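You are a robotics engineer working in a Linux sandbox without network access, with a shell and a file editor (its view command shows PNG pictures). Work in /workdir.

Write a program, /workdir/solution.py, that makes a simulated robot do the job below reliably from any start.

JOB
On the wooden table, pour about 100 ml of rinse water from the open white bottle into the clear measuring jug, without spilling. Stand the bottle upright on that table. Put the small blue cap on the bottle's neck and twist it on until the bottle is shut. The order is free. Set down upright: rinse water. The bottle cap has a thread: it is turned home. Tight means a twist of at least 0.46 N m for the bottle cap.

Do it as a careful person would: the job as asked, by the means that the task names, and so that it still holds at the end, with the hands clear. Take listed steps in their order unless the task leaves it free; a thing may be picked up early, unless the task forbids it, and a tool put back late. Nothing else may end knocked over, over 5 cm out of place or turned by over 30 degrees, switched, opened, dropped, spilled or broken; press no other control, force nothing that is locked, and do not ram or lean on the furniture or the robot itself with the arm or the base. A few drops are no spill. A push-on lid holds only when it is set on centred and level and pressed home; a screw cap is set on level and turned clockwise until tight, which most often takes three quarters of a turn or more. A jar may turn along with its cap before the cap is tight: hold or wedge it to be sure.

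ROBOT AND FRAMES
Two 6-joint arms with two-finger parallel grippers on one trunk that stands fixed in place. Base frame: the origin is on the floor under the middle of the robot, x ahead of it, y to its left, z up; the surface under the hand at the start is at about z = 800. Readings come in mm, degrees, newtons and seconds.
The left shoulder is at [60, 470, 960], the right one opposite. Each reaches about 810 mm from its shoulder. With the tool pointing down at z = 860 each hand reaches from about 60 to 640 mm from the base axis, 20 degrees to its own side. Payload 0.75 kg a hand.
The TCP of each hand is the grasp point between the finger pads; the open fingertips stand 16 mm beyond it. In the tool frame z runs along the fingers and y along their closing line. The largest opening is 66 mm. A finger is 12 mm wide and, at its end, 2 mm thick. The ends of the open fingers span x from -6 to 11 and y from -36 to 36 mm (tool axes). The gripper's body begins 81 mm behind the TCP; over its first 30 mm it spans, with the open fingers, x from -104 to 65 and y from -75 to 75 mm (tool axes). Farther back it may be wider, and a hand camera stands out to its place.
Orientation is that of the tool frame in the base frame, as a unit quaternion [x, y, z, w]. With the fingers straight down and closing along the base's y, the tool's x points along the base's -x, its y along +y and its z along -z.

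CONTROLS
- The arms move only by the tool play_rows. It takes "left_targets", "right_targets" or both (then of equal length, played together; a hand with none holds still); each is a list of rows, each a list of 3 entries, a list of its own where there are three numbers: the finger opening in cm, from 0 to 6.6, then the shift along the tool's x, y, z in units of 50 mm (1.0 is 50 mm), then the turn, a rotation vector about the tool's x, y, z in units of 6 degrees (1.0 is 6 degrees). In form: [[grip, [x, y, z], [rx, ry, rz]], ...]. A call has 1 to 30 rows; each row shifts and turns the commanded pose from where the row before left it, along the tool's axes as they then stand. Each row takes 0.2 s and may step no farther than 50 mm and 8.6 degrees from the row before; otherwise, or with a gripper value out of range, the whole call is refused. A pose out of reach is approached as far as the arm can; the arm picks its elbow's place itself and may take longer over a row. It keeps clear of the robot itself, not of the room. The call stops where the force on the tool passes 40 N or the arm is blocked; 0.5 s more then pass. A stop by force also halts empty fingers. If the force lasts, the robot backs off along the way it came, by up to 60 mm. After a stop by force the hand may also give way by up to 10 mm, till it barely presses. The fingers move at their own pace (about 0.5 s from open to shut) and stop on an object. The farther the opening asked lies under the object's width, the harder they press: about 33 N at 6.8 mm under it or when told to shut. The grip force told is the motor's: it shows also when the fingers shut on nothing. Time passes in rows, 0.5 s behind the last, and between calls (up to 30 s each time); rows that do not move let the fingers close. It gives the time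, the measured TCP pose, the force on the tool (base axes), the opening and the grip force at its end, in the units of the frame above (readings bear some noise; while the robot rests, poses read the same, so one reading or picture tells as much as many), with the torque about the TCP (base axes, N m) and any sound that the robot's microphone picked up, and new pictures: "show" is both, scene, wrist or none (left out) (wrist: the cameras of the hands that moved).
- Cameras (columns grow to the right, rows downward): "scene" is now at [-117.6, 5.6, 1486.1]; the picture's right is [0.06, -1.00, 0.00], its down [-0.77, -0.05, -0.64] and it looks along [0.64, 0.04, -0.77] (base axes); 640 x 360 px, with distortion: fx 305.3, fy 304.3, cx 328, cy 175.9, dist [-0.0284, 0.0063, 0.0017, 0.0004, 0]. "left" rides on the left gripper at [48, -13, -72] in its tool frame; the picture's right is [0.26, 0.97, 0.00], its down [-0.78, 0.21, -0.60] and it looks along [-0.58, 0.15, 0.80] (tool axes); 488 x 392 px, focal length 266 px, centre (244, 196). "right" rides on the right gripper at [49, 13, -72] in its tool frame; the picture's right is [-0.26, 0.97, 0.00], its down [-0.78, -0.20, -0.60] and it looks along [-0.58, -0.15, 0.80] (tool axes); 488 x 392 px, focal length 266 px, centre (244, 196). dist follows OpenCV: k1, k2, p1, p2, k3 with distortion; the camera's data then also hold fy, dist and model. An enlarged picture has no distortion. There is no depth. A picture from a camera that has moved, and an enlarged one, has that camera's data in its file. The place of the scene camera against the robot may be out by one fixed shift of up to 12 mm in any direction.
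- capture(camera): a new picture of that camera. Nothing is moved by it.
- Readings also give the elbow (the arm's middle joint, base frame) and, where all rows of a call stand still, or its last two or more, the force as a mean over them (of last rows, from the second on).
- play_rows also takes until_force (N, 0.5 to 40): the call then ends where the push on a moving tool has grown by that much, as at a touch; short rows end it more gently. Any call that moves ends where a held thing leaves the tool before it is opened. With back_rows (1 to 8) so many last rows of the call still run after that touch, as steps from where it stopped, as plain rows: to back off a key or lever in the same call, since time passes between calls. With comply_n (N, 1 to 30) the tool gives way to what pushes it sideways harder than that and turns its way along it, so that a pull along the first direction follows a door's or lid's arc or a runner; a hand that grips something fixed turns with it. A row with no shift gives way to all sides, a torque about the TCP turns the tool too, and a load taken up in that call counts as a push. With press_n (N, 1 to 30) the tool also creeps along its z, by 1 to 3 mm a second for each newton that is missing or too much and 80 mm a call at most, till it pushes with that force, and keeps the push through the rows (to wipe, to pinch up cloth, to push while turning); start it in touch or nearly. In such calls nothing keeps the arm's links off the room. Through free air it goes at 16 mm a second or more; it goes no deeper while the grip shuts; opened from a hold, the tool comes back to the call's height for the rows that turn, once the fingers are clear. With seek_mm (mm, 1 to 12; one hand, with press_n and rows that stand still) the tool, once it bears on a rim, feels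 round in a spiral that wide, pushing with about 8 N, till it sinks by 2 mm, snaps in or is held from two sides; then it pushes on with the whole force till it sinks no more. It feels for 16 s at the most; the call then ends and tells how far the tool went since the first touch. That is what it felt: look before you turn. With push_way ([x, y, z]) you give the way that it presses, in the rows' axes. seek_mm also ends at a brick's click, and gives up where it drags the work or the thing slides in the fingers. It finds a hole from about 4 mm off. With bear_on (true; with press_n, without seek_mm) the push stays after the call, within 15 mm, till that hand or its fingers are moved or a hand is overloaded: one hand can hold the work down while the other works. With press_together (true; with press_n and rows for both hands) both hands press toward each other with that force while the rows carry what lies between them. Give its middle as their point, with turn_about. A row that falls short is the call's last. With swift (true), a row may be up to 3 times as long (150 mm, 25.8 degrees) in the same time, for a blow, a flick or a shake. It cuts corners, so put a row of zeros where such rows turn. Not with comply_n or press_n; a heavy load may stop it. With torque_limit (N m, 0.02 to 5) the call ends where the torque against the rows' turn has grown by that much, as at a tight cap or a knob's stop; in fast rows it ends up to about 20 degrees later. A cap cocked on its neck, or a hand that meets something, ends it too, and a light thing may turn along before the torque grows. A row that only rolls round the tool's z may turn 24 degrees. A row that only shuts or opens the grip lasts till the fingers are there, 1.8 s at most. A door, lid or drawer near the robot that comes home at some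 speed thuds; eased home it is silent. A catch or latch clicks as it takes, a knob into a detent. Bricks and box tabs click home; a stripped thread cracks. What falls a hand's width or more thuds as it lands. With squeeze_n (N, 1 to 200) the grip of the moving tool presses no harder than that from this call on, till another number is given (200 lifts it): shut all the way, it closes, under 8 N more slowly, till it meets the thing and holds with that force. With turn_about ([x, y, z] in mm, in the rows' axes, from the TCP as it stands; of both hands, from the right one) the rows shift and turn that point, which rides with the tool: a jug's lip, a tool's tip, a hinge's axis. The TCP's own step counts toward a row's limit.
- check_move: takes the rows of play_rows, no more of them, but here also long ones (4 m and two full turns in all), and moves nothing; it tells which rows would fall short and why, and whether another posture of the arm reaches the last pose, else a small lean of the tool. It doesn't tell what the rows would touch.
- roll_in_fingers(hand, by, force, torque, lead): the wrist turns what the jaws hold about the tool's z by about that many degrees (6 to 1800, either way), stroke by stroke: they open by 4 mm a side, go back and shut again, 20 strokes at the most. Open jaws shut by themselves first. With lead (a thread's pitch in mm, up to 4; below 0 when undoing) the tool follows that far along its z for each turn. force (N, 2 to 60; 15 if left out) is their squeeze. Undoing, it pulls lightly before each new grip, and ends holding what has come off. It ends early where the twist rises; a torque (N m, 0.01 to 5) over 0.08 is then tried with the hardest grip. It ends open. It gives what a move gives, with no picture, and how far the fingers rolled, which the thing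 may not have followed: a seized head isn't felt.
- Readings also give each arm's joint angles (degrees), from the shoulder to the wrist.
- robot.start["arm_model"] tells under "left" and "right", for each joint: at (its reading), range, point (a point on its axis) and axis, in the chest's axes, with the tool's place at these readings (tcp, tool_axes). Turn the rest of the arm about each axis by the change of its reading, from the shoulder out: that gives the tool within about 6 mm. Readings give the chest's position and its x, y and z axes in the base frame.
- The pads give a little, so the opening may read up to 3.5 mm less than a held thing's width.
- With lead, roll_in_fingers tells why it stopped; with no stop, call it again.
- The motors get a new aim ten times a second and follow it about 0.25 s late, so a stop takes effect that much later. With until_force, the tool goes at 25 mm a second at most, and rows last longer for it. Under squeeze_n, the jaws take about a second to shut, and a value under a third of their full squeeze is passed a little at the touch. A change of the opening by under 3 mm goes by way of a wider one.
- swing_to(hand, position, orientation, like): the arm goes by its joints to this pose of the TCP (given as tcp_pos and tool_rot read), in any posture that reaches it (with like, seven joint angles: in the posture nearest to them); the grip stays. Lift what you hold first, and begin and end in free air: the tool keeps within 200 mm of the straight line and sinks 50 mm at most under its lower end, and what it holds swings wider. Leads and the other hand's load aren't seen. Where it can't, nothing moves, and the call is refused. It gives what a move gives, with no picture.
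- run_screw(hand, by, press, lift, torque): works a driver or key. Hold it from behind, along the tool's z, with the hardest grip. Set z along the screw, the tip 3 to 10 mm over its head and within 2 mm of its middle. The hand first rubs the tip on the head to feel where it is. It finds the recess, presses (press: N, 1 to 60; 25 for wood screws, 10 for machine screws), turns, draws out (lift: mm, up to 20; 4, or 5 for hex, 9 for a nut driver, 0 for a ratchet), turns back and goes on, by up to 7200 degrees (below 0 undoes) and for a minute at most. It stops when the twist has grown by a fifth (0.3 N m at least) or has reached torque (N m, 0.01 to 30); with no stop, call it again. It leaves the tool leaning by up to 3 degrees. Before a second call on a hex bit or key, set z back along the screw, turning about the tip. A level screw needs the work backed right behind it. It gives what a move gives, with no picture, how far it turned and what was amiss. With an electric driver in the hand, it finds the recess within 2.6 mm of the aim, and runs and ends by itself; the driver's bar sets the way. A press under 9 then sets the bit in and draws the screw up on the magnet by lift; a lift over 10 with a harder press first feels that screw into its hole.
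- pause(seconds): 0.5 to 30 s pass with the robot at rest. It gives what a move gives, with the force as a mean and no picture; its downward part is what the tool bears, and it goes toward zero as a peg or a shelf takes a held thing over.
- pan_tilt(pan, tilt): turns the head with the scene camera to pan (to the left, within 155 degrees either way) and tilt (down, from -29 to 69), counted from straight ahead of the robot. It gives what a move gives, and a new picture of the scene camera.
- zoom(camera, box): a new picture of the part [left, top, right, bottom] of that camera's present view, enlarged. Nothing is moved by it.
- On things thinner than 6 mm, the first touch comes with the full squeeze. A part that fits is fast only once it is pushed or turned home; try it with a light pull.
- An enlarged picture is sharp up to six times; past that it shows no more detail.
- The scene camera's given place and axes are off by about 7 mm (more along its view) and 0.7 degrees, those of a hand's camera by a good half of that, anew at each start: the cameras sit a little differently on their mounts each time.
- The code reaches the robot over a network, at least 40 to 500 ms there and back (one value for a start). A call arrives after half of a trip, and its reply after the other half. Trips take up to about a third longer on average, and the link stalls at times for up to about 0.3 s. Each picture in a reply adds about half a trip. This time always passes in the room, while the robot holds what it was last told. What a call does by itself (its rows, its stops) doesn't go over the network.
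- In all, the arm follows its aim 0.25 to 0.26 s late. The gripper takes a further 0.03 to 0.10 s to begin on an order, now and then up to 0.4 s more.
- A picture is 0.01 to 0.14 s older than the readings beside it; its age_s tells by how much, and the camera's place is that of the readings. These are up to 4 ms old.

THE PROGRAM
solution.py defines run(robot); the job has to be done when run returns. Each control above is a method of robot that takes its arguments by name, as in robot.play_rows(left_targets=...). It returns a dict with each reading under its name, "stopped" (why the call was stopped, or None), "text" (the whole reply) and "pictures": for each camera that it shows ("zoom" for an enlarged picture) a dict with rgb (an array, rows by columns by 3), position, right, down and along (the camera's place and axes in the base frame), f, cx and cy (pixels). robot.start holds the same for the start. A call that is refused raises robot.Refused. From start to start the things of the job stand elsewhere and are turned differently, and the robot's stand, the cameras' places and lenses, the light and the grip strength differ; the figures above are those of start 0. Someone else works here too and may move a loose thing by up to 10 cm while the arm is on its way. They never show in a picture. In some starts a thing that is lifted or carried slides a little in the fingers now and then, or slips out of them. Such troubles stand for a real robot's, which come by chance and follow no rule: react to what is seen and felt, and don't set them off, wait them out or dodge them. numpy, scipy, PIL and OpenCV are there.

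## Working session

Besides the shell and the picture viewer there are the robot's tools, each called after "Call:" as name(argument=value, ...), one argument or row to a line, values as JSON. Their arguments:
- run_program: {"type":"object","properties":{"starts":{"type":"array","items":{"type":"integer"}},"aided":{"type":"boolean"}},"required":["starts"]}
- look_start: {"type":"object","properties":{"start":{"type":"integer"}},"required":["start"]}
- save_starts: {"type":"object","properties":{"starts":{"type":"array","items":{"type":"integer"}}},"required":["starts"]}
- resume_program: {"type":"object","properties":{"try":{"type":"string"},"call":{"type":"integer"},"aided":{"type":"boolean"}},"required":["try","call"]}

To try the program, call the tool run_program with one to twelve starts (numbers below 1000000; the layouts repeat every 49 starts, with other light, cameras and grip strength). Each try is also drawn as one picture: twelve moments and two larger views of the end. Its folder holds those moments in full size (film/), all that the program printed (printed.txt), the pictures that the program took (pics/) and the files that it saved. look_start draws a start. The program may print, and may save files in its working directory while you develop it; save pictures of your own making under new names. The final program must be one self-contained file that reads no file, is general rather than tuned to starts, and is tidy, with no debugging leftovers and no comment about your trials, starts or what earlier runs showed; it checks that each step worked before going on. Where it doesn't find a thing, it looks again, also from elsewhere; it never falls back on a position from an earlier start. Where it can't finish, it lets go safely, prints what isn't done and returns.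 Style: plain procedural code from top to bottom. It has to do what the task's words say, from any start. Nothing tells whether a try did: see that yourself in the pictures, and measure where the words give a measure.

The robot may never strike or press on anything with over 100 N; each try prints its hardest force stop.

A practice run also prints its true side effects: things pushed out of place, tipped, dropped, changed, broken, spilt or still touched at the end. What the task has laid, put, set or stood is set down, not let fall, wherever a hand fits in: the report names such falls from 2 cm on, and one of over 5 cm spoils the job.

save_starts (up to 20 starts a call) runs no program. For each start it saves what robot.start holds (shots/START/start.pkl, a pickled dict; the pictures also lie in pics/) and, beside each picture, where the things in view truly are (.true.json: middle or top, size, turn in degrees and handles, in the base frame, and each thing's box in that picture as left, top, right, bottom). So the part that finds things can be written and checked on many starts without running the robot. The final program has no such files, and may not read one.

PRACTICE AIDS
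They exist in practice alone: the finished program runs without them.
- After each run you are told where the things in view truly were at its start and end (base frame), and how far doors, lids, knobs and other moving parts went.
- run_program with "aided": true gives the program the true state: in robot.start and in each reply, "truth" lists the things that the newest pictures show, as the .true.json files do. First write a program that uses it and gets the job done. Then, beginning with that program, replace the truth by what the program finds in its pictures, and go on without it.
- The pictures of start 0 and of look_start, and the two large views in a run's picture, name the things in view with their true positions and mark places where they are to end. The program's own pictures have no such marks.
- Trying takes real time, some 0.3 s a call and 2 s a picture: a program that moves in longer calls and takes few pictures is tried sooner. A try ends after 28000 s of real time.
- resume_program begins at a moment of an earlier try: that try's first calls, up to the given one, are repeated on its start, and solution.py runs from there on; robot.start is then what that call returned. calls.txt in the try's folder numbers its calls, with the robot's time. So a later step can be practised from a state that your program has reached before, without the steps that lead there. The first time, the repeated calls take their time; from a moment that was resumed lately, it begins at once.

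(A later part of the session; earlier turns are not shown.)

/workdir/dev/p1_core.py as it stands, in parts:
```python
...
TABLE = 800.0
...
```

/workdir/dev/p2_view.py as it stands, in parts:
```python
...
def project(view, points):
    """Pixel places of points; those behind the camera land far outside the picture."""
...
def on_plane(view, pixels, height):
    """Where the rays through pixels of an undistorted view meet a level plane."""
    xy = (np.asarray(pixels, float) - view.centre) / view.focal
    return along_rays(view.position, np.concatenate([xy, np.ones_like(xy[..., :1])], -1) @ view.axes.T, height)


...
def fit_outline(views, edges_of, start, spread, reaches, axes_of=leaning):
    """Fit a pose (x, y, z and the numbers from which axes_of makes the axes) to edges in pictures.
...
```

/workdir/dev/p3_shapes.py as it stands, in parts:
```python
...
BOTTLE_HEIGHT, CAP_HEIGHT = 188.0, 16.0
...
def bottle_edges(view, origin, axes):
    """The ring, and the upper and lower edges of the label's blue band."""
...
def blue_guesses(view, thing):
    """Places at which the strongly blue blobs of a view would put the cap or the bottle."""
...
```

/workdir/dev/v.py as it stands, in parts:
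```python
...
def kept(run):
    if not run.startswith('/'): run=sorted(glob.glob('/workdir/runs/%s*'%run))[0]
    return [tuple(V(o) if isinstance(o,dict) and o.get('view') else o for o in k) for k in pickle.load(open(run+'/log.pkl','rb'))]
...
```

```bash
cd /workdir/dev && cat > t55.py <<'EOF'
from v import *
import collections
R=collections.defaultdict(list); rng=np.random.default_rng(0)
def alt(view,thing,place,reaches,zs):
    edges_of,height={"bottle": (bottle_edges, BOTTLE_HEIGHT), "cap": (cap_edges, 0)}[thing]
    pose,share=fit_outline([view],edges_of,[*place[:2],TABLE+height,0,0],[30,30,zs,0.05,0.05],reaches)
    return share,pose
for run in sorted(glob.glob('/workdir/runs/054_*')+glob.glob('/workdir/runs/047_*')):
    seen=collections.Counter()
    for k in kept(run):
        if k[0]=='confirm' and k[1]!='jug':
            _,thing,cam,vw,place,found,share=k
            seen[thing,share<.6]+=1
            if seen[thing,share<.6]>2: continue
            a,pa=alt(vw,thing,place,(10,5,4),.05); b,pb=alt(vw,thing,place,(10,5,3),5)
            wrong=alt(vw,'cap' if thing=='bottle' else 'bottle',on_plane(vw,project(vw,found+Z*(171 if thing=='bottle' else 8)),TABLE+(8 if thing=='bottle' else 171)),(10,5,4),.05)[0]
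            print(run[-11:],thing,cam,'%.2f -> %.2f %.2f'%(share,a,b),(pa[:2]-found[:2]).round(1),(pb[:2]-found[:2]).round(1),round(pb[2]-pa[2],1),'wrong %.2f'%wrong,flush=True)
EOF
timeout 560 python3 t55.py | sort -k2,2 -k4,4n | awk '$4<0.8 || NR%6==0'
```

```text
054_start30 bottle scene 0.00 -> 0.00 0.00 [0. 0.] [0. 0.] 0.0 wrong 0.00
047_start23 bottle right 0.19 -> 0.31 0.71 [0.2 0.4] [-0.9 -0.4] 2.7 wrong 0.00
047_start29 bottle scene 0.41 -> 0.56 0.54 [0.2 0.1] [7.6 1.7] -7.5 wrong 0.33
047_start22 bottle scene 0.47 -> 0.50 0.50 [0. 0.] [2.4 0.6] -2.4 wrong 0.30
047_start33 bottle scene 0.51 -> 0.52 0.51 [0. 0.] [3.1 0.7] -3.5 wrong 0.32
054_start45 bottle scene 0.51 -> 0.94 0.97 [-0.  -0.2] [14.5  1.8] -11.0 wrong 0.28
054_start45 bottle scene 0.51 -> 0.95 0.97 [ 0.  -0.2] [14.6  1.8] -11.1 wrong 0.28
047_start25 bottle scene 0.54 -> 0.55 0.56 [0.1 0. ] [2.1 0.5] -2.4 wrong 0.31
047_start27 bottle scene 0.54 -> 0.62 0.63 [0.1 0. ] [3.8 0.6] -4.8 wrong 0.32
047_start21 bottle scene 0.56 -> 0.65 0.64 [ 0.1 -0. ] [3.3 0.4] -4.0 wrong 0.36
047_start26 bottle scene 0.56 -> 0.60 0.60 [0.1 0. ] [4.9 1. ] -5.5 wrong 0.30
047_start28 bottle scene 0.56 -> 0.60 0.61 [ 0.1 -0. ] [2.4 0.4] -2.8 wrong 0.31
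054_start38 bottle scene 0.56 -> 0.95 0.95 [ 0.1 -0. ] [ 6.9 -0.9] -8.5 wrong 0.32
047_start29 bottle left 0.57 -> 0.97 0.98 [-0.1 -0.3] [-0.1 -2.5] -3.8 wrong 0.00
054_start38 bottle scene 0.58 -> 0.97 0.96 [ 0.1 -0. ] [ 7.  -0.8] -8.6 wrong 0.33
047_start21 bottle scene 0.59 -> 0.96 0.96 [ 0.1 -0. ] [12.5  1. ] -10.6 wrong 0.27
047_start23 bottle scene 0.60 -> 0.64 0.62 [0.1 0. ] [0.2 0.1] -0.3 wrong 0.32
047_start32 bottle scene 0.60 -> 0.82 0.78 [-0.2  0. ] [6.  1.8] -7.4 wrong 0.29
047_start21 bottle scene 0.62 -> 0.96 0.96 [ 0.1 -0. ] [12.1  0.9] -10.2 wrong 0.29
047_start21 bottle scene 0.64 -> 0.95 0.93 [ 0.1 -0. ] [12.1  1. ] -10.3 wrong 0.29
047_start29 bottle scene 0.67 -> 0.96 0.95 [-0.1 -0. ] [10.2 -0.5] -10.8 wrong 0.30
047_start29 bottle scene 0.68 -> 0.96 0.95 [-0. -0.] [10.4 -0.5] -10.9 wrong 0.28
054_start35 bottle scene 0.69 -> 0.96 0.97 [-0.3  0. ] [ 9.7 -0.5] -8.2 wrong 0.31
054_start45 bottle left 0.69 -> 0.98 0.98 [-0.2 -0.1] [ 4.5 -0.4] -5.4 wrong 0.28
054_start35 bottle scene 0.71 -> 0.96 0.97 [-0.2  0. ] [ 9.8 -0.5] -8.2 wrong 0.29
054_start41 bottle scene 0.71 -> 0.95 0.97 [-0.2 -0. ] [13.   1.2] -10.4 wrong 0.28
047_start22 bottle scene 0.72 -> 0.93 0.96 [-0. -0.] [8.4 1.7] -9.0 wrong 0.28
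047_start22 bottle scene 0.72 -> 0.96 0.96 [-0. -0.] [8.3 1.7] -8.9 wrong 0.28
047_start33 bottle scene 0.72 -> 0.97 0.97 [ 0.1 -0.1] [ 8.1 -2.5] -8.0 wrong 0.27
054_start41 bottle scene 0.72 -> 0.96 0.96 [-0.2 -0. ] [13.1  1.2] -10.4 wrong 0.27
047_start33 bottle scene 0.73 -> 0.98 0.97 [ 0.1 -0. ] [ 8.  -2.4] -7.9 wrong 0.27
054_start40 bottle scene 0.73 -> 0.96 0.97 [-0.1  0. ] [6.2 0.4] -8.0 wrong 0.31
054_start40 bottle scene 0.74 -> 0.96 0.96 [-0.1  0. ] [6.2 0.4] -8.0 wrong 0.32
054_start39 bottle scene 0.75 -> 0.96 0.96 [-0.1 -0. ] [ 8.  -0.5] -9.3 wrong 0.34
047_start26 bottle scene 0.76 -> 0.95 0.97 [0.1 0. ] [6.1 1.7] -7.4 wrong 0.32
047_start26 bottle scene 0.76 -> 0.97 0.95 [0.1 0. ] [6.  1.7] -7.3 wrong 0.32
047_start32 bottle scene 0.77 -> 0.98 0.96 [-0.1 -0. ] [9.5 1.3] -8.1 wrong 0.29
054_start39 bottle scene 0.77 -> 0.96 0.97 [-0.1 -0. ] [ 7.9 -0.5] -9.2 wrong 0.29
047_start32 bottle scene 0.78 -> 0.98 0.96 [-0.1 -0. ] [9.5 1.3] -8.0 wrong 0.28
054_start43 bottle scene 0.84 -> 0.97 0.96 [-0. -0.] [7. 1.] -8.2 wrong 0.33
047_start30 bottle scene 0.89 -> 0.96 0.97 [0. 0.] [6.6 1.3] -5.6 wrong 0.31
047_start23 bottle scene 0.91 -> 0.97 0.97 [0.1 0. ] [3.3 0.5] -2.8 wrong 0.29
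054_start37 bottle scene 0.93 -> 0.96 0.97 [0. 0.] [7.5 1.1] -6.8 wrong 0.29
047_start25 cap scene 0.00 -> 0.00 0.00 [0. 0.] [0. 0.] 0.0 wrong 0.00
047_start26 cap scene 0.00 -> 0.00 0.00 [0. 0.] [0. 0.] 0.0 wrong 0.00
047_start33 cap scene 0.00 -> 0.00 0.00 [0. 0.] [0. 0.] 0.0 wrong 0.65
054_start43 cap scene 0.00 -> 0.00 0.00 [0. 0.] [0. 0.] 0.0 wrong 0.00
047_start22 cap scene 0.20 -> 0.21 0.21 [ 0.1 -0. ] [0.2 0.1] -0.2 wrong 0.00
047_start23 cap scene 0.23 -> 0.30 0.27 [0.  0.2] [-0.7 -0.2] 0.7 wrong 0.08
047_start33 cap scene 0.27 -> 0.34 0.34 [ 0.1 -0. ] [3. 1.] -3.3 wrong 0.21
047_start29 cap scene 0.38 -> 0.42 0.41 [ 0. -0.] [6.2 1.7] -6.0 wrong 0.16
047_start21 cap scene 0.49 -> 0.51 0.50 [-0. -0.] [3.2 1.1] -4.3 wrong 0.18
047_start26 cap scene 0.49 -> 0.56 0.57 [-0.  0.] [3.5 1.2] -4.3 wrong 0.17
047_start29 cap left 0.57 -> 0.96 0.96 [-0.2  0.1] [ 2.8 -3.3] -5.1 wrong 0.43
047_start22 cap left 0.58 -> 0.96 0.96 [-0.1  0.2] [2.7 1.5] -4.5 wrong 0.39
047_start22 cap scene 0.60 -> 0.68 0.64 [ 0.1 -0.2] [7.9 2.8] -7.9 wrong 0.16
047_start22 cap scene 0.70 -> 0.89 0.92 [-0.2  0.1] [11.1  3.9] -11.5 wrong 0.20
054_start40 cap scene 0.70 -> 0.97 0.96 [-0.1 -0. ] [7.3 3. ] -8.8 wrong 0.23
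047_start21 cap scene 0.72 -> 0.94 0.96 [0.4 0.1] [10.5  3.2] -13.0 wrong 0.22
054_start41 cap scene 0.72 -> 0.94 0.98 [-0.  -0.1] [8.8 3.1] -9.6 wrong 0.21
047_start33 cap scene 0.73 -> 0.90 0.93 [0.1 0.1] [9.9 2.7] -10.4 wrong 0.21
047_start21 cap scene 0.74 -> 0.94 0.96 [0.3 0.1] [10.7  3.3] -13.3 wrong 0.22
047_start33 cap scene 0.74 -> 0.90 0.92 [-0.2 -0. ] [8.8 2.4] -9.6 wrong 0.21
054_start45 cap scene 0.74 -> 0.92 0.93 [0.2 0. ] [11.6  3.1] -12.2 wrong 0.23
054_start40 cap scene 0.76 -> 0.93 0.97 [ 0.1 -0.1] [7.6 2.9] -8.9 wrong 0.23
054_start39 cap scene 0.77 -> 0.94 0.93 [ 0.2 -0.1] [9.5 2.7] -10.9 wrong 0.21
054_start35 cap scene 0.78 -> 0.92 0.96 [-0.1 -0. ] [6.8 2. ] -7.9 wrong 0.21
047_start27 cap scene 0.79 -> 0.94 0.97 [ 0.  -0.1] [6.9 2.5] -8.2 wrong 0.24
047_start29 cap scene 0.82 -> 0.89 0.90 [0. 0.] [11.8  3. ] -11.7 wrong 0.20
047_start27 cap scene 0.87 -> 0.96 0.97 [ 0.1 -0.1] [7.  2.5] -8.2 wrong 0.19
054_start37 cap scene 0.88 -> 0.94 0.96 [0. 0.] [4.7 1.5] -6.1 wrong 0.22
047_start31 cap scene 0.89 -> 0.93 0.93 [ 0.1 -0. ] [7.3 2.6] -7.8 wrong 0.21
054_start48 cap scene 0.90 -> 0.93 0.96 [0. 0.] [5.3 1.2] -5.3 wrong 0.22
047_start32 cap scene 0.93 -> 0.97 0.98 [0. 0.] [5.7 2.9] -7.2 wrong 0.25
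```

```bash
cd /workdir && for r in runs/04[67]_* runs/05[24]_*; do echo -n "${r#*start}:$(sed -n '/CHECKPOINT calibrated/,/way/p' $r/log.txt | grep 'confirm jug' | awk '{printf "%s%s,", substr($3,1,1),$4}') "; done | fold -w 200 -s; echo; cd dev; cat > t55.py <<'EOF'
from v import *
import collections
def band(view,o,a): return bottle_edges(view,o,a)[1:]
def alt(view,e,height,place,reaches):
    pose,share=fit_outline([view],e,[*place[:2],TABLE+height,0,0],[30,30,.05,0.05,0.05],reaches)
    return share,pose
for run in sorted(glob.glob('/workdir/runs/054_*')+glob.glob('/workdir/runs/047_*')):
    seen=collections.Counter(); K=kept(run)
    for k in K:
        if k[0]=='confirm' and k[1]!='jug':
            _,thing,cam,vw,place,found,share=k
            seen[thing,share<.66]+=1
            if seen[thing,share<.66]>(3 if share<.66 else 1): continue
            if thing=='bottle':
                a,pa=alt(vw,bottle_edges,188,place,(10,5,4)); b,pb=alt(vw,band,188,place,(10,5,4))
                print(run[-11:],thing,cam,'%.2f -> %.2f %.2f'%(share,a,b),(pb[:2]-found[:2]).round(1),flush=True)
            elif share>.66:
                print(run[-11:],'wrong',cam,'%.2f'%max(alt(vw,band,188,g,(10,5,4))[0] for g in blue_guesses(vw,'bottle')+[on_plane(vw,project(vw,found+Z*8),TABLE+104)+[20,0,0]]))
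        if k[0]=='final':
            _,vw,pose=k
            print(run[-11:],'final',*['%.2f %.1f'%(s,p[2]-977) for p,s in (fit_outline([vw],cap_edges,[*pose[:2],977,0,0],[1,1,4,2,2],r) for r in ((5,2,1),(5,3)))])
EOF
timeout 560 python3 t55.py | sort -k2,2 -k4,4n 
```

```text
10:s0.99,s0.96, 11:s0.57,s1.0,s1.0, 13:s0.97,s0.97, 14:s0.96,s0.96, 15:s0.9,s0.89, 16:s0.44,s0.96,s0.94, 17:s0.93,s0.93, 20:s0.93,s0.93,s0.93,s0.93, 4:s0.71,s0.71, 6:s1.0,s1.0, 8:s0.97,s0.97, 
9:s1.0,s1.0, 21:s1.0,s1.0, 22:s0.93,s0.93, 23:s0.97,s0.97, 25:s0.96,s0.94, 26:s0.99,s0.99, 27:s1.0,s1.0, 28:s0.85,s0.85, 29:s0.96,s0.97, 30:s0.94,s0.94, 31:s0.93,s0.93, 32:s0.97,s0.97, 
33:l0.92,s0.32,r0.53,l0.92, 11:s0.99,s0.99, 13:s0.97,s0.97, 15:s0.89,s0.89, 16:s0.47,s0.49,s0.94,s0.94, 22:s0.96,s0.96, 25:s0.94,s0.94, 26:s0.99,s0.99, 29:s0.99,s0.99, 32:s0.97,s0.97, 6:s1.0,s1.0, 
8:s0.97,s0.97, 9:s1.0,s1.0, 30:s0.93,s0.92, 35:s0.97,s0.97, 37:s1.0,s1.0, 38: 39:s0.94,s0.94, 40:s0.88,s0.88, 41:s0.94,s0.93, 42:s0.99,s0.99, 43:s0.96,s0.96, 45:s0.99,s0.99, 47:s0.86,s0.86, 
48:s0.97,s0.96,s0.94,s0.96, 
054_start30 bottle scene 0.00 -> 0.00 0.00 [0. 0.]
047_start23 bottle right 0.19 -> 0.31 0.47 [0.1 0. ]
054_start38 bottle right 0.27 -> 0.44 0.51 [-1.1  0.1]
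047_start29 bottle right 0.35 -> 0.40 0.70 [ 0.4 -0.3]
047_start29 bottle scene 0.41 -> 0.56 0.27 [1.2 0.6]
047_start22 bottle scene 0.47 -> 0.50 0.30 [-0.7  1.8]
047_start33 bottle scene 0.51 -> 0.52 0.26 [0.3 0.1]
054_start45 bottle scene 0.51 -> 0.94 0.95 [ 0.8 -0. ]
054_start45 bottle scene 0.51 -> 0.95 0.95 [ 0.8 -0.1]
054_start45 bottle scene 0.51 -> 0.95 0.96 [ 0.8 -0.1]
047_start25 bottle scene 0.54 -> 0.55 0.25 [0.5 0.4]
047_start27 bottle scene 0.54 -> 0.62 0.37 [0.6 0.1]
047_start26 bottle scene 0.56 -> 0.60 0.29 [ 0.8 -0.1]
047_start28 bottle scene 0.56 -> 0.60 0.34 [ 0.5 -0.1]
054_start38 bottle scene 0.56 -> 0.95 0.91 [ 0.6 -0. ]
047_start29 bottle left 0.57 -> 0.97 0.97 [-0.6 -0.9]
054_start38 bottle scene 0.58 -> 0.97 0.91 [ 0.6 -0. ]
047_start21 bottle scene 0.59 -> 0.96 0.93 [0.8 0. ]
047_start23 bottle scene 0.60 -> 0.64 0.39 [0.1 0.2]
047_start32 bottle scene 0.60 -> 0.82 0.68 [0.2 0.2]
047_start21 bottle scene 0.62 -> 0.96 0.94 [ 0.8 -0. ]
047_start22 bottle scene 0.63 -> 0.90 0.94 [0.5 0.1]
047_start21 bottle scene 0.64 -> 0.95 0.94 [ 0.8 -0. ]
047_start33 bottle scene 0.64 -> 0.89 0.95 [0.7 0.1]
047_start33 bottle scene 0.66 -> 0.95 0.95 [0.6 0.2]
047_start29 bottle scene 0.67 -> 0.96 0.94 [ 0.5 -0.1]
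054_start45 bottle left 0.69 -> 0.98 0.97 [0.2 0.1]
054_start35 bottle scene 0.71 -> 0.96 0.94 [ 0.2 -0.1]
054_start41 bottle scene 0.71 -> 0.95 0.93 [ 0.3 -0. ]
047_start22 bottle scene 0.72 -> 0.93 0.95 [0.5 0.1]
047_start33 bottle scene 0.72 -> 0.97 0.96 [ 0.7 -0.3]
047_start21 bottle scene 0.73 -> 0.96 0.92 [ 0.7 -0. ]
054_start40 bottle scene 0.74 -> 0.96 0.92 [ 0.3 -0. ]
047_start26 bottle scene 0.76 -> 0.95 0.92 [0.6 0.2]
047_start32 bottle scene 0.77 -> 0.98 0.96 [ 0.3 -0. ]
054_start39 bottle scene 0.77 -> 0.96 0.91 [ 0.4 -0.1]
047_start27 bottle scene 0.80 -> 0.98 0.94 [ 0.3 -0.1]
054_start43 bottle scene 0.85 -> 0.96 0.92 [0.4 0. ]
047_start31 bottle scene 0.88 -> 0.96 0.90 [ 0.4 -0.1]
054_start30 bottle scene 0.88 -> 0.96 0.93 [0.5 0. ]
047_start28 bottle scene 0.90 -> 0.98 0.96 [0.4 0. ]
054_start48 bottle scene 0.90 -> 0.97 0.95 [ 0.3 -0.1]
047_start23 bottle scene 0.91 -> 0.97 0.94 [0.3 0.1]
047_start25 bottle scene 0.91 -> 0.96 0.93 [0.5 0.2]
047_start30 bottle scene 0.91 -> 0.93 0.94 [0.5 0. ]
054_start42 bottle scene 0.91 -> 0.96 0.94 [0.3 0.1]
054_start37 bottle scene 0.93 -> 0.96 0.91 [0.5 0.1]
054_start47 bottle scene 0.94 -> 0.97 0.96 [ 0.4 -0.1]
047_start31 final 0.71 -3.8 0.67 -2.9
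047_start32 final 0.64 -3.8 0.68 -2.4
047_start22 final 0.51 -3.3 0.68 -2.4
047_start26 final 0.56 -3.2 0.71 -2.0
047_start25 final 0.66 -3.1 0.67 -2.0
047_start28 final 0.66 -3.1 0.67 -1.8
047_start33 final 0.53 -2.5 0.69 -1.6
047_start27 final 0.60 -2.4 0.68 -1.1
047_start29 final 0.74 -2.3 0.86 -2.6
047_start23 final 0.62 -1.3 0.67 -0.4
047_start21 final 0.57 -1.1 0.71 -0.2
047_start23 wrong scene 0.13
054_start47 wrong scene 0.13
047_start21 wrong scene 0.14
047_start25 wrong scene 0.14
047_start27 wrong scene 0.14
047_start28 wrong scene 0.14
047_start32 wrong scene 0.14
047_start33 wrong scene 0.14
054_start35 wrong scene 0.14
054_start37 wrong scene 0.15
054_start41 wrong scene 0.15
054_start45 wrong scene 0.15
054_start39 wrong scene 0.16
047_start31 wrong scene 0.17
054_start40 wrong scene 0.17
054_start42 wrong scene 0.17
047_start26 wrong left 0.21
054_start30 wrong scene 0.88
047_start29 wrong scene 0.91
047_start30 wrong scene 0.91
054_start48 wrong scene 0.94
047_start22 wrong scene 0.95
054_start43 wrong scene 0.95
```

```bash
cd /workdir; ls dev; cat dev/build.sh; wc -l dev/p*.py
```

```text
brief.sh
build.sh
chk.py
e1.py
e10.py
e11.py
e12.py
e13.py
e14.py
e15.py
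e16.py
e17.py
e2.py
e20.py
e21.py
e22.py
e23.py
e24.py
e25.py
e26.py
e27.py
e3.py
e4.py
e5.py
e6.py
e7.py
e8.py
e9.py
ex.sh
fit.py
hist.py
lay.py
lib0.py
lib1.py
m.png
m0.png
m1.png
mock.py
mont.py
notips.pkl
old
ortho.py
p1_core.py
p2_view.py
p3_shapes.py
p4_room.py
p5_calib.py
p6_find.py
p7_plan.py
p8_pour.py
p9_cap.py
prof.py
reg.py
t1.py
t10.py
t11.py
t12.py
t13.py
t14.py
t15.py
t16.py
t17.py
t18.py
t19.py
t2.py
t20.py
t21.py
t22.py
t23.py
t24.py
t25.py
t3.py
t30.py
t31.py
t32.py
t33.py
t34.py
t35.py
t4.py
t40.py
t41.py
t42.py
t43.py
t44.py
t45.py
t46.py
t47.py
t48.py
t49.py
t5.py
t50.py
t51.py
t52.py
t53.py
t54.py
t55.py
t6.py
t7.py
t8.py
t9.py
tx.py
v.py
vis.py
wet.pkl
x_cap.py
x_common.py
x_log.py
#!/bin/bash
# debug build: build.sh ; final build: build.sh final
cd /workdir/dev
if [ "$1" = final ]; then python3 strip.py > ../solution.py; else cat p[1-9]_*.py x_log.py > ../solution.py; fi
python3 -m py_compile ../solution.py && (python3 -m pyflakes ../solution.py 2>/dev/null; wc -l ../solution.py)
  285 dev/p1_core.py
  173 dev/p2_view.py
  131 dev/p3_shapes.py
  130 dev/p4_room.py
  169 dev/p5_calib.py
  108 dev/p6_find.py
  167 dev/p7_plan.py
  304 dev/p8_pour.py
  298 dev/p9_cap.py
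   19 dev/prof.py
 1784 total
```

```bash
cd /workdir/dev; cat p1_*.py p2_*.py
```

```text
"""Pour about 100 ml from the bottle into the jug, stand the bottle up and screw its cap on.

Lengths are in mm and angles in degrees, in the robot's base frame unless said otherwise.
"""
from functools import partial
from types import SimpleNamespace

import cv2
import numpy as np
from scipy.optimize import least_squares
from scipy.spatial import cKDTree
from scipy.spatial.transform import Rotation

X, Y, Z = np.eye(3)
HANDS = ("left", "right")
TABLE = 800.0


class GiveUp(Exception):
    """A step has failed for good."""


class Dropped(Exception):
    """What a hand held has slipped out of it."""


# ---------------------------------------------------------------- arm geometry

SIDE = {"left": -1.0, "right": 1.0}
SHOULDER = {"left": np.array([60.0, 470, 960]), "right": np.array([60.0, -470, 960])}
UPPER_ARM = np.array([60.0, 0, 300])
FOREARM, WRIST_TO_TCP = 300.0, 199.7
JOINT_RANGE = np.array([[-175, 175], [-104, 70], [2, 178], [-175, 175], [-105, 126], [-175, 175]])


def unit(v):
    return v / np.linalg.norm(v, axis=-1, keepdims=True)


def turn(vector):
    """Rotation matrix of a rotation vector."""
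    return cv2.Rodrigues(np.radians(np.asarray(vector, float)))[0]


def turn_of(matrix):
    """Rotation vector of a rotation matrix."""
    return np.degrees(Rotation.from_matrix(matrix).as_rotvec())


def heading(vector):
    return np.degrees(np.arctan2(vector[1], vector[0]))


def toward(yaw):
    return turn(Z * yaw)[:, 0]


def from_side(yaw, pitch=0.0):
    """Tool pointing along a heading, its camera on top, and pitched down."""
    return turn(Z * yaw) @ turn(Y * (90 + pitch)) @ turn(Z * 180)


def from_above(yaw):
    return turn(Z * yaw) @ turn(Y * 180)


def chain(hand, q):
    """TCP, tool axes, elbow and wrist at the six joint angles q."""
    side = SIDE[hand]
    axes = turn(Z * side * q[0]) @ turn(Y * q[1])
    elbow = SHOULDER[hand] + axes @ UPPER_ARM
    axes = axes @ turn(Y * q[2])
    wrist = elbow + axes[:, 2] * FOREARM
    axes = axes @ turn(Z * side * q[3]) @ turn(Y * q[4]) @ turn(Z * side * q[5])
    return wrist + axes[:, 2] * WRIST_TO_TCP, axes, elbow, wrist


def forward(hand, q):
    return chain(hand, q)[:2]


def posture(hand, tcp, axes):
    """The joint angles, elbow up and wrist unflipped, that give a tool pose; None if it is out of reach."""
    side, upper = SIDE[hand], np.linalg.norm(UPPER_ARM)
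    wrist = tcp - axes[:, 2] * WRIST_TO_TCP - SHOULDER[hand]
    reach = np.linalg.norm(wrist)
    if not 50 < reach < upper + FOREARM - 1:
        return None
    rise = np.arcsin(wrist[2] / reach)
    upper_rise = rise + np.arccos((upper ** 2 + reach ** 2 - FOREARM ** 2) / (2 * upper * reach))
    fore_rise = rise - np.arccos((FOREARM ** 2 + reach ** 2 - upper ** 2) / (2 * FOREARM * reach))
    lift = 90 - np.degrees(upper_rise + np.arctan2(UPPER_ARM[0], UPPER_ARM[2]))
    bend = 90 - np.degrees(fore_rise) - lift
    rest = (turn(Z * heading(wrist)) @ turn(Y * (lift + bend))).T @ axes
    return np.array([side * heading(wrist), lift, bend, side * heading(rest[:, 2]),
                     np.degrees(np.arccos(np.clip(rest[2, 2], -1, 1))), side * heading(rest[2] * [-1, 1, 1])])


def jacobian(hand, q, point):
    """Shift (mm) and turn (degrees) of a point of the tool per degree of each joint."""
    tcp, axes = forward(hand, q)
    columns = []
    for step in np.eye(6) * 0.01:
        tcp1, axes1 = forward(hand, q + step)
        columns.append(np.r_[tcp1 - tcp + (axes1 - axes) @ point, turn_of(axes1 @ axes.T)] / 0.01)
    return np.array(columns).T


def eased(steps):
    """Fractions from 0 to 1 that start and end softly, none of them over 1 / steps apart."""
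    count = int(np.ceil(steps)) + (2 if steps > 2 else 0)
    speed = np.minimum(1.0, 0.5 * np.minimum(np.arange(count) + 1, count - np.arange(count)))
    return np.cumsum(speed) / speed.sum()


def line_path(hand, q, poses, mm=25.0, degrees=6.0):
    """Joint angles along straight moves from q through tool poses; None if the arm cannot follow them."""
    path = [q]
    for tcp, axes in poses:
        if path[-1] is None:
            return None
        tcp0, axes0 = forward(hand, path[-1])
        spin = turn_of(axes0.T @ axes)
        for t in eased(max(np.linalg.norm(tcp - tcp0) / mm, np.linalg.norm(spin) / degrees, 1)):
            q = posture(hand, tcp0 + (tcp - tcp0) * t, axes0 @ turn(spin * t))
            if q is None or np.abs(q - path[-1]).max() > 30 + degrees:
                return None
            path.append(q)
    return path


def joint_path(hand, q0, q1, mm=35.0, degrees=7.0):
    """Joint angles along a move that is straight in joint space."""
    poses = [forward(hand, q0 + (q1 - q0) * t) for t in np.linspace(0, 1, 13)]
    steps = max(max(np.linalg.norm(b[0] - a[0]) / mm, np.linalg.norm(turn_of(a[1].T @ b[1])) / degrees)
                for a, b in zip(poses, poses[1:])) * 12
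    return [q0] + [q0 + (q1 - q0) * t for t in eased(max(steps, np.abs(q1 - q0).max() / 10, 1))]


# ---------------------------------------------------------------- moving the arms

# A joint stays put while its aim lies within this many degrees of the point of balance.
STICKING = np.array([0.10, 1.0, 0.28, 0.12, 0.2, 0.2])
MOST_SAG = np.array([1.0, 3.5, 2.0, 2.5, 2.5, 3.0])


def read_joints(reply, hand):
    return np.delete(np.array(reply[hand + "_joint angles"], float), 2)


def read_pose(reply, hand):
    return np.array(reply[hand + "_tcp_pos"], float), Rotation.from_quat(reply[hand + "_tool_rot"]).as_matrix()


def new_arm(reply, hand):
    """What is kept of an arm: its calibration, its aim, where its joints sit in their friction and what it holds.

    `mouth` is that of a held bottle and `cap` the open side of a held cap, both in the tool frame;
    `table` is the table's height as this arm measures it.
    """
    tcp, axes = read_pose(reply, hand)
    camera = reply["pictures"][hand]
    eye_axes = np.array([camera["right"], camera["down"], camera["along"]]).T
    return SimpleNamespace(offsets=np.zeros(6), eye=axes.T @ (camera["position"] - tcp),
                           eye_axes=turn(turn_of(axes.T @ eye_axes)), aim=(tcp, axes),
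                           sag=np.zeros(6), slack=np.zeros(6), grip=6.6, mouth=None, cap=None, table=TABLE)


def joints(job, hand):
    """True joint angles."""
    return read_joints(job.now, hand) + job.arms[hand].offsets


def true_pose(hand, read_q, read_tcp, offsets):
    """True tool pose; the TCP's reading is finer than those of the joints."""
    tcp, axes = forward(hand, read_q + offsets)
    return tcp + read_tcp - forward(hand, read_q)[0], axes


def tool_pose(job, hand):
    return true_pose(hand, read_joints(job.now, hand), read_pose(job.now, hand)[0], job.arms[hand].offsets)


def opening(job, hand):
    return job.now[hand + "_opening"]


def check_holds(job):
    for hand, arm in job.arms.items():
        if (arm.mouth is not None or arm.cap is not None) and opening(job, hand) < 24:
            arm.mouth = arm.cap = None
            raise Dropped


def wait(job, seconds):
    job.now = job.robot.pause(seconds=seconds)
    check_holds(job)


def play(job, hand, aims, rest=1, **options):
    """Lead the arm's aim through joint angles. Returns why the robot stopped early, or None."""
    arm = job.arms[hand]
    rows = []
    for q in aims:
        tcp, axes = forward(hand, q)
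        spin = turn_of(arm.aim[1].T @ axes)
        shift = tcp - arm.aim[0]
        parts = int(max(np.linalg.norm(shift) / 48, np.linalg.norm(spin) / 8.4)) + 1
        for part in range(parts):
            step = (arm.aim[1] @ turn(spin * part / parts)).T @ shift / parts
            rows.append([arm.grip, (step / 50).tolist(), (spin / parts / 6).tolist()])
        arm.aim = (tcp, axes)
    rows += [[arm.grip, [0, 0, 0], [0, 0, 0]]] * rest
    for first in range(0, len(rows), 30):
        job.now = job.robot.play_rows(**{hand + "_targets": rows[first:first + 30]}, **options)
        if job.now["stopped"]:
            log('STOPPED', hand, job.now["stopped"][:90], job.now["clock"], job.now[hand + '_contact_force'], read_joints(job.now, hand))
            arm.aim, arm.slack = read_pose(job.now, hand), np.zeros(6)
        check_holds(job)
        if job.now["stopped"]:
            return job.now["stopped"]
    return None


def follow(job, hand, path, slack=None, free=True, **options):
    """Move along true joint angles, leading each joint by its sag and friction.

    `slack` sets the friction lead outright; a move that is not `free` may end in contact.
    """
    arm = job.arms[hand]
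    aims = []
    for before, q in zip(path, path[1:]):
        arm.slack = np.clip(arm.slack + 8 * (q - before) / STICKING, -1, 1) if slack is None else slack
        aims.append(q - arm.offsets + arm.sag + arm.slack * STICKING)
    stopped = play(job, hand, aims, **options)
    if free and not stopped:
        lag = aims[-1] - read_joints(job.now, hand) - arm.slack * STICKING
        arm.sag = np.clip(lag, -MOST_SAG, MOST_SAG)
    return stopped


def pose_error(job, hand, goal, axes, point):
    tcp, now_axes = tool_pose(job, hand)
    return np.r_[goal - tcp - now_axes @ point, turn_of(axes @ now_axes.T)]


def nudge(job, hand, error, point, fine=False, **options):
    """One small move against a pose error. A fine one leaves the elbow, which is erratic, at rest."""
    q = joints(job, hand)
    weights = np.array([1, 1, 1] + [0.7 if fine else 3.0] * 3)
    matrix = jacobian(hand, q, point) * weights[:, None]
    damping = np.diag([0.3, 0.3, 100.0 if fine else 0.5, 0.3, 0.3, 0.3])
    step = np.linalg.lstsq(np.vstack([matrix, damping]), np.r_[error * weights, np.zeros(6)], rcond=None)[0]
    step[np.linalg.norm(matrix, axis=0) * np.abs(step) < 0.2] = 0
    return follow(job, hand, [q, q + step], slack=np.sign(step), **options)


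def settle(job, hand, goal, axes, within=1.5, point=np.zeros(3), tries=8):
    """Creep until a point of the tool is at the goal. Returns the distance that is left."""
    for _ in range(tries):
        error = pose_error(job, hand, goal, axes, point)
        distance, angle = np.linalg.norm(error[:3]), np.linalg.norm(error[3:])
        if distance < within and angle < 1.2:
            break
        nudge(job, hand, error, point, fine=distance < 3 and angle < 1.0 and axes[2, 2] < -0.9)
    log('  settled', hand, _, pose_error(job, hand, goal, axes, point).round(1), job.arms[hand].sag.round(2))
    return np.linalg.norm(pose_error(job, hand, goal, axes, point)[:3])


def roll(job, hand, degrees, pace=8.0):
    """Roll the tool about its axis, clockwise as seen from behind, leaving the other joints' aims as they are."""
    aim = posture(hand, *job.arms[hand].aim)
    steps = eased(max(abs(degrees) / pace, 1))
    play(job, hand, [aim + np.r_[np.zeros(5), SIDE[hand] * degrees * step] for step in steps], rest=2)


def set_grip(job, hand, width, squeeze=200):
    job.arms[hand].grip = width / 10
    play(job, hand, [], rest=4, squeeze_n=squeeze)


def relax(job, hand):
    """Bring the aim back to where the arm is, so that it no longer presses on anything."""
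    q = joints(job, hand)
    follow(job, hand, [q, q], slack=np.zeros(6), free=False)


# ---------------------------------------------------------------- cameras and outlines

def picture_axes(picture):
    return turn(turn_of(np.array([picture["right"], picture["down"], picture["along"]]).T))


def make_view(picture, position, axes):
    """A picture together with its camera's true place and axes."""
    rgb = np.ascontiguousarray(picture["rgb"][:, :, :3])
    soft = cv2.GaussianBlur(rgb.astype(np.float32), (0, 0), 0.8)
    return SimpleNamespace(rgb=rgb, position=position, axes=axes, size=np.array(rgb.shape[1::-1]),
                           focal=np.array([picture["f"], picture.get("fy", picture["f"])], float),
                           centre=np.array([picture["cx"], picture["cy"]], float),
                           dist=picture.get("dist"), soft=soft,
                           blue=(soft[..., 2] - soft[..., 0]) / (soft[..., 2] + soft[..., 0] + 20))


def placed(view, position, axes):
    return SimpleNamespace(**{**vars(view), "position": position, "axes": axes})


def project(view, points):
    """Pixel places of points; those behind the camera land far outside the picture."""
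    local = (np.asarray(points, float) - view.position) @ view.axes
    xy = np.where(local[..., 2:] > 1, local[..., :2] / np.maximum(local[..., 2:], 1), 9.0)
    if view.dist is not None:
        k1, k2, p1, p2, _ = view.dist
        x, y = xy[..., 0], xy[..., 1]
        r2 = np.minimum(x * x + y * y, 3.0)
        xy = xy * (1 + k1 * r2 + k2 * r2 * r2)[..., None] + np.stack(
            [2 * p1 * x * y + p2 * (r2 + 2 * x * x), p1 * (r2 + 2 * y * y) + 2 * p2 * x * y], -1)
    return xy * view.focal + view.centre


def along_rays(position, rays, height):
    return position + rays * (height - position[2]) / rays[..., 2:]


def on_plane(view, pixels, height):
    """Where the rays through pixels of an undistorted view meet a level plane."""
    xy = (np.asarray(pixels, float) - view.centre) / view.focal
    return along_rays(view.position, np.concatenate([xy, np.ones_like(xy[..., :1])], -1) @ view.axes.T, height)


def in_picture(view, pixels, border=1.0):
    return np.all((pixels > border) & (pixels < view.size - border), -1)


def sample(image, pixels):
    """Interpolated image values at a table of pixel places."""
    return cv2.remap(image, (pixels - 0.5).astype(np.float32), None, cv2.INTER_LINEAR,
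                     borderMode=cv2.BORDER_REPLICATE)


def camera_pose(job, name):
    if name == "scene":
        position, axes = job.scene_pose
        return position + job.scene_error[3:], axes @ turn(job.scene_error[:3])
    tcp, axes = tool_pose(job, name)
    return tcp + axes @ job.arms[name].eye, axes @ job.arms[name].eye_axes


def lens_of(job, name):
    """A camera's whole view as it now stands, without taking a picture."""
    return placed(job.lenses[name], *camera_pose(job, name))


def look(job, name):
    """A whole picture of a camera."""
    return make_view(job.robot.capture(camera=name)["pictures"][name], *camera_pose(job, name))


def look_box(job, name, box):
    """An enlarged picture of a box of pixels."""
    reply = job.robot.zoom(camera=name, box=[int(round(edge)) for edge in box])
    return make_view(reply["pictures"]["zoom"], *camera_pose(job, name))


def look_at(job, name, point, radius):
    """An enlarged picture of a ball round a point, or of as much of it as the camera has in view."""
    lens = lens_of(job, name)
    pixels = project(lens, point + radius * np.vstack([np.eye(3), -np.eye(3)]) @ lens.axes.T)
    share = np.clip((np.ptp(pixels, axis=0) / lens.size).max(), 1 / 6, 0.95)
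    corner = np.clip(pixels.mean(0) - share * lens.size / 2, 0, (1 - share) * lens.size)
    return look_box(job, name, np.r_[corner, corner + share * lens.size])


def circles(profile, count=48):
    """Points of a round body, given as (radius, height) pairs, in its own frame."""
    angles = np.linspace(0, 2 * np.pi, count, endpoint=False)
    return np.vstack([np.c_[r * np.cos(angles), r * np.sin(angles), np.full(count, z)] for r, z in profile])


def leaning(lean):
    """Axes of a body that leans by a rotation vector about x and y."""
    return turn([lean[0], lean[1], 0])


def silhouette(view, points):
    """Indices of the points that make up the outline of a convex body."""
    return cv2.convexHull(project(view, points).astype(np.float32), returnPoints=False)[:, 0]


def outline(view, shape, origin, axes, count=90):
    """Evenly spread points on the outline of a convex shape, and their outward normals in the picture."""
    corners = shape[silhouette(view, origin + shape @ axes.T)]
    corners = np.vstack([corners, corners[:1]])
    pixels = project(view, origin + corners @ axes.T)
    steps = np.diff(pixels, axis=0)
    run = np.r_[0, np.cumsum(np.linalg.norm(steps, axis=1) + 1e-6)]
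    places = (np.arange(count) + 0.5) / count * run[-1]
    points = np.stack([np.interp(places, run, corners[:, k]) for k in range(3)], 1)
    normals = unit(steps[np.searchsorted(run, places) - 1][:, ::-1] * [1, -1] + 1e-9)
    outward = np.sum(normals * (project(view, origin + points @ axes.T) - pixels.mean(0)), 1)
    return points, normals * np.sign(outward)[:, None]


def covered(view, pixels, points, margin=2.0):
    """Which pixels lie within the outline of a convex body."""
    hull = cv2.convexHull(project(view, points).astype(np.float32))
    return np.array([cv2.pointPolygonTest(hull, (float(u), float(v)), True) > -margin for u, v in pixels], bool)


def find_edges(view, image, pixels, normals, reach, contrast):
    """Along each normal, the offset at which the image falls most steeply, and whether it does so clearly."""
    offsets = np.arange(-np.ceil(reach) - 3, np.ceil(reach) + 4)
    places = pixels[:, None] + normals[:, None] * offsets[None, :, None]
    values = sample(image, places)
    fall = values[:, :-2] - values[:, 2:]
    best = 2 + np.argmax(fall[:, 2:-2] * (1 - 0.3 * (offsets[3:-3] / (reach + 1)) ** 2), 1)
    rows = np.arange(len(pixels))
    before, peak, after = (fall[rows, best + k] for k in (-1, 0, 1))
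    shift = np.clip((after - before) / (2 * np.maximum(2 * peak - before - after, 1e-6)), -1, 1)
    clear = (values[rows, best - 1] - values[rows, best + 3] > contrast) & (peak >= np.maximum(before, after))
    return offsets[best + 1] + shift, clear & in_picture(view, places[rows, best + 1], 3)


def fit_outline(views, edges_of, start, spread, reaches, axes_of=leaning):
    """Fit a pose (x, y, z and the numbers from which axes_of makes the axes) to edges in pictures.

    edges_of(view, origin, axes) lists (points, normals, image, contrast); `spread` tells how far each
    number may be from `start`; the search narrows through `reaches`, in mm.
    Returns the pose, and the share of the edge points in view that agree with it.
    """
    start, spread = np.array(start, float), np.array(spread, float)
    pose = start.copy()
    for reach in reaches:
        origin, axes = pose[:3], axes_of(pose[3:])
        matches, sought = [], 0
        for view in views:
            scale = view.focal[0] / max((origin - view.position) @ view.axes[:, 2], 30.0)
            for points, normals, image, contrast in edges_of(view, origin, axes):
                if len(points):
                    pixels = project(view, origin + points @ axes.T)
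                    offsets, clear = find_edges(view, image, pixels, normals, max(reach * scale, 2), contrast)
                    found = pixels + normals * offsets[:, None]
                    matches.append((view, points[clear], normals[clear], found[clear], max(0.15 * reach * scale, 0.6)))
                    sought += in_picture(view, pixels, 3).sum()
        if sum(len(match[1]) for match in matches) < 12:
            return pose, 0.0

        def misses(x):
            return np.concatenate([np.sum((project(view, x[:3] + points @ axes_of(x[3:]).T) - found) * normals, 1) / noise
                                   for view, points, normals, found, noise in matches])

        def residuals(x):
            miss = misses(x)
            return np.r_[np.sign(miss) * np.sqrt(np.log1p(miss ** 2)), (x - start) / spread]

        pose = least_squares(residuals, pose, x_scale=np.minimum(spread, 1), max_nfev=25).x
    return pose, np.sum(np.abs(misses(pose)) < 2.0) / max(sought, 30)
```

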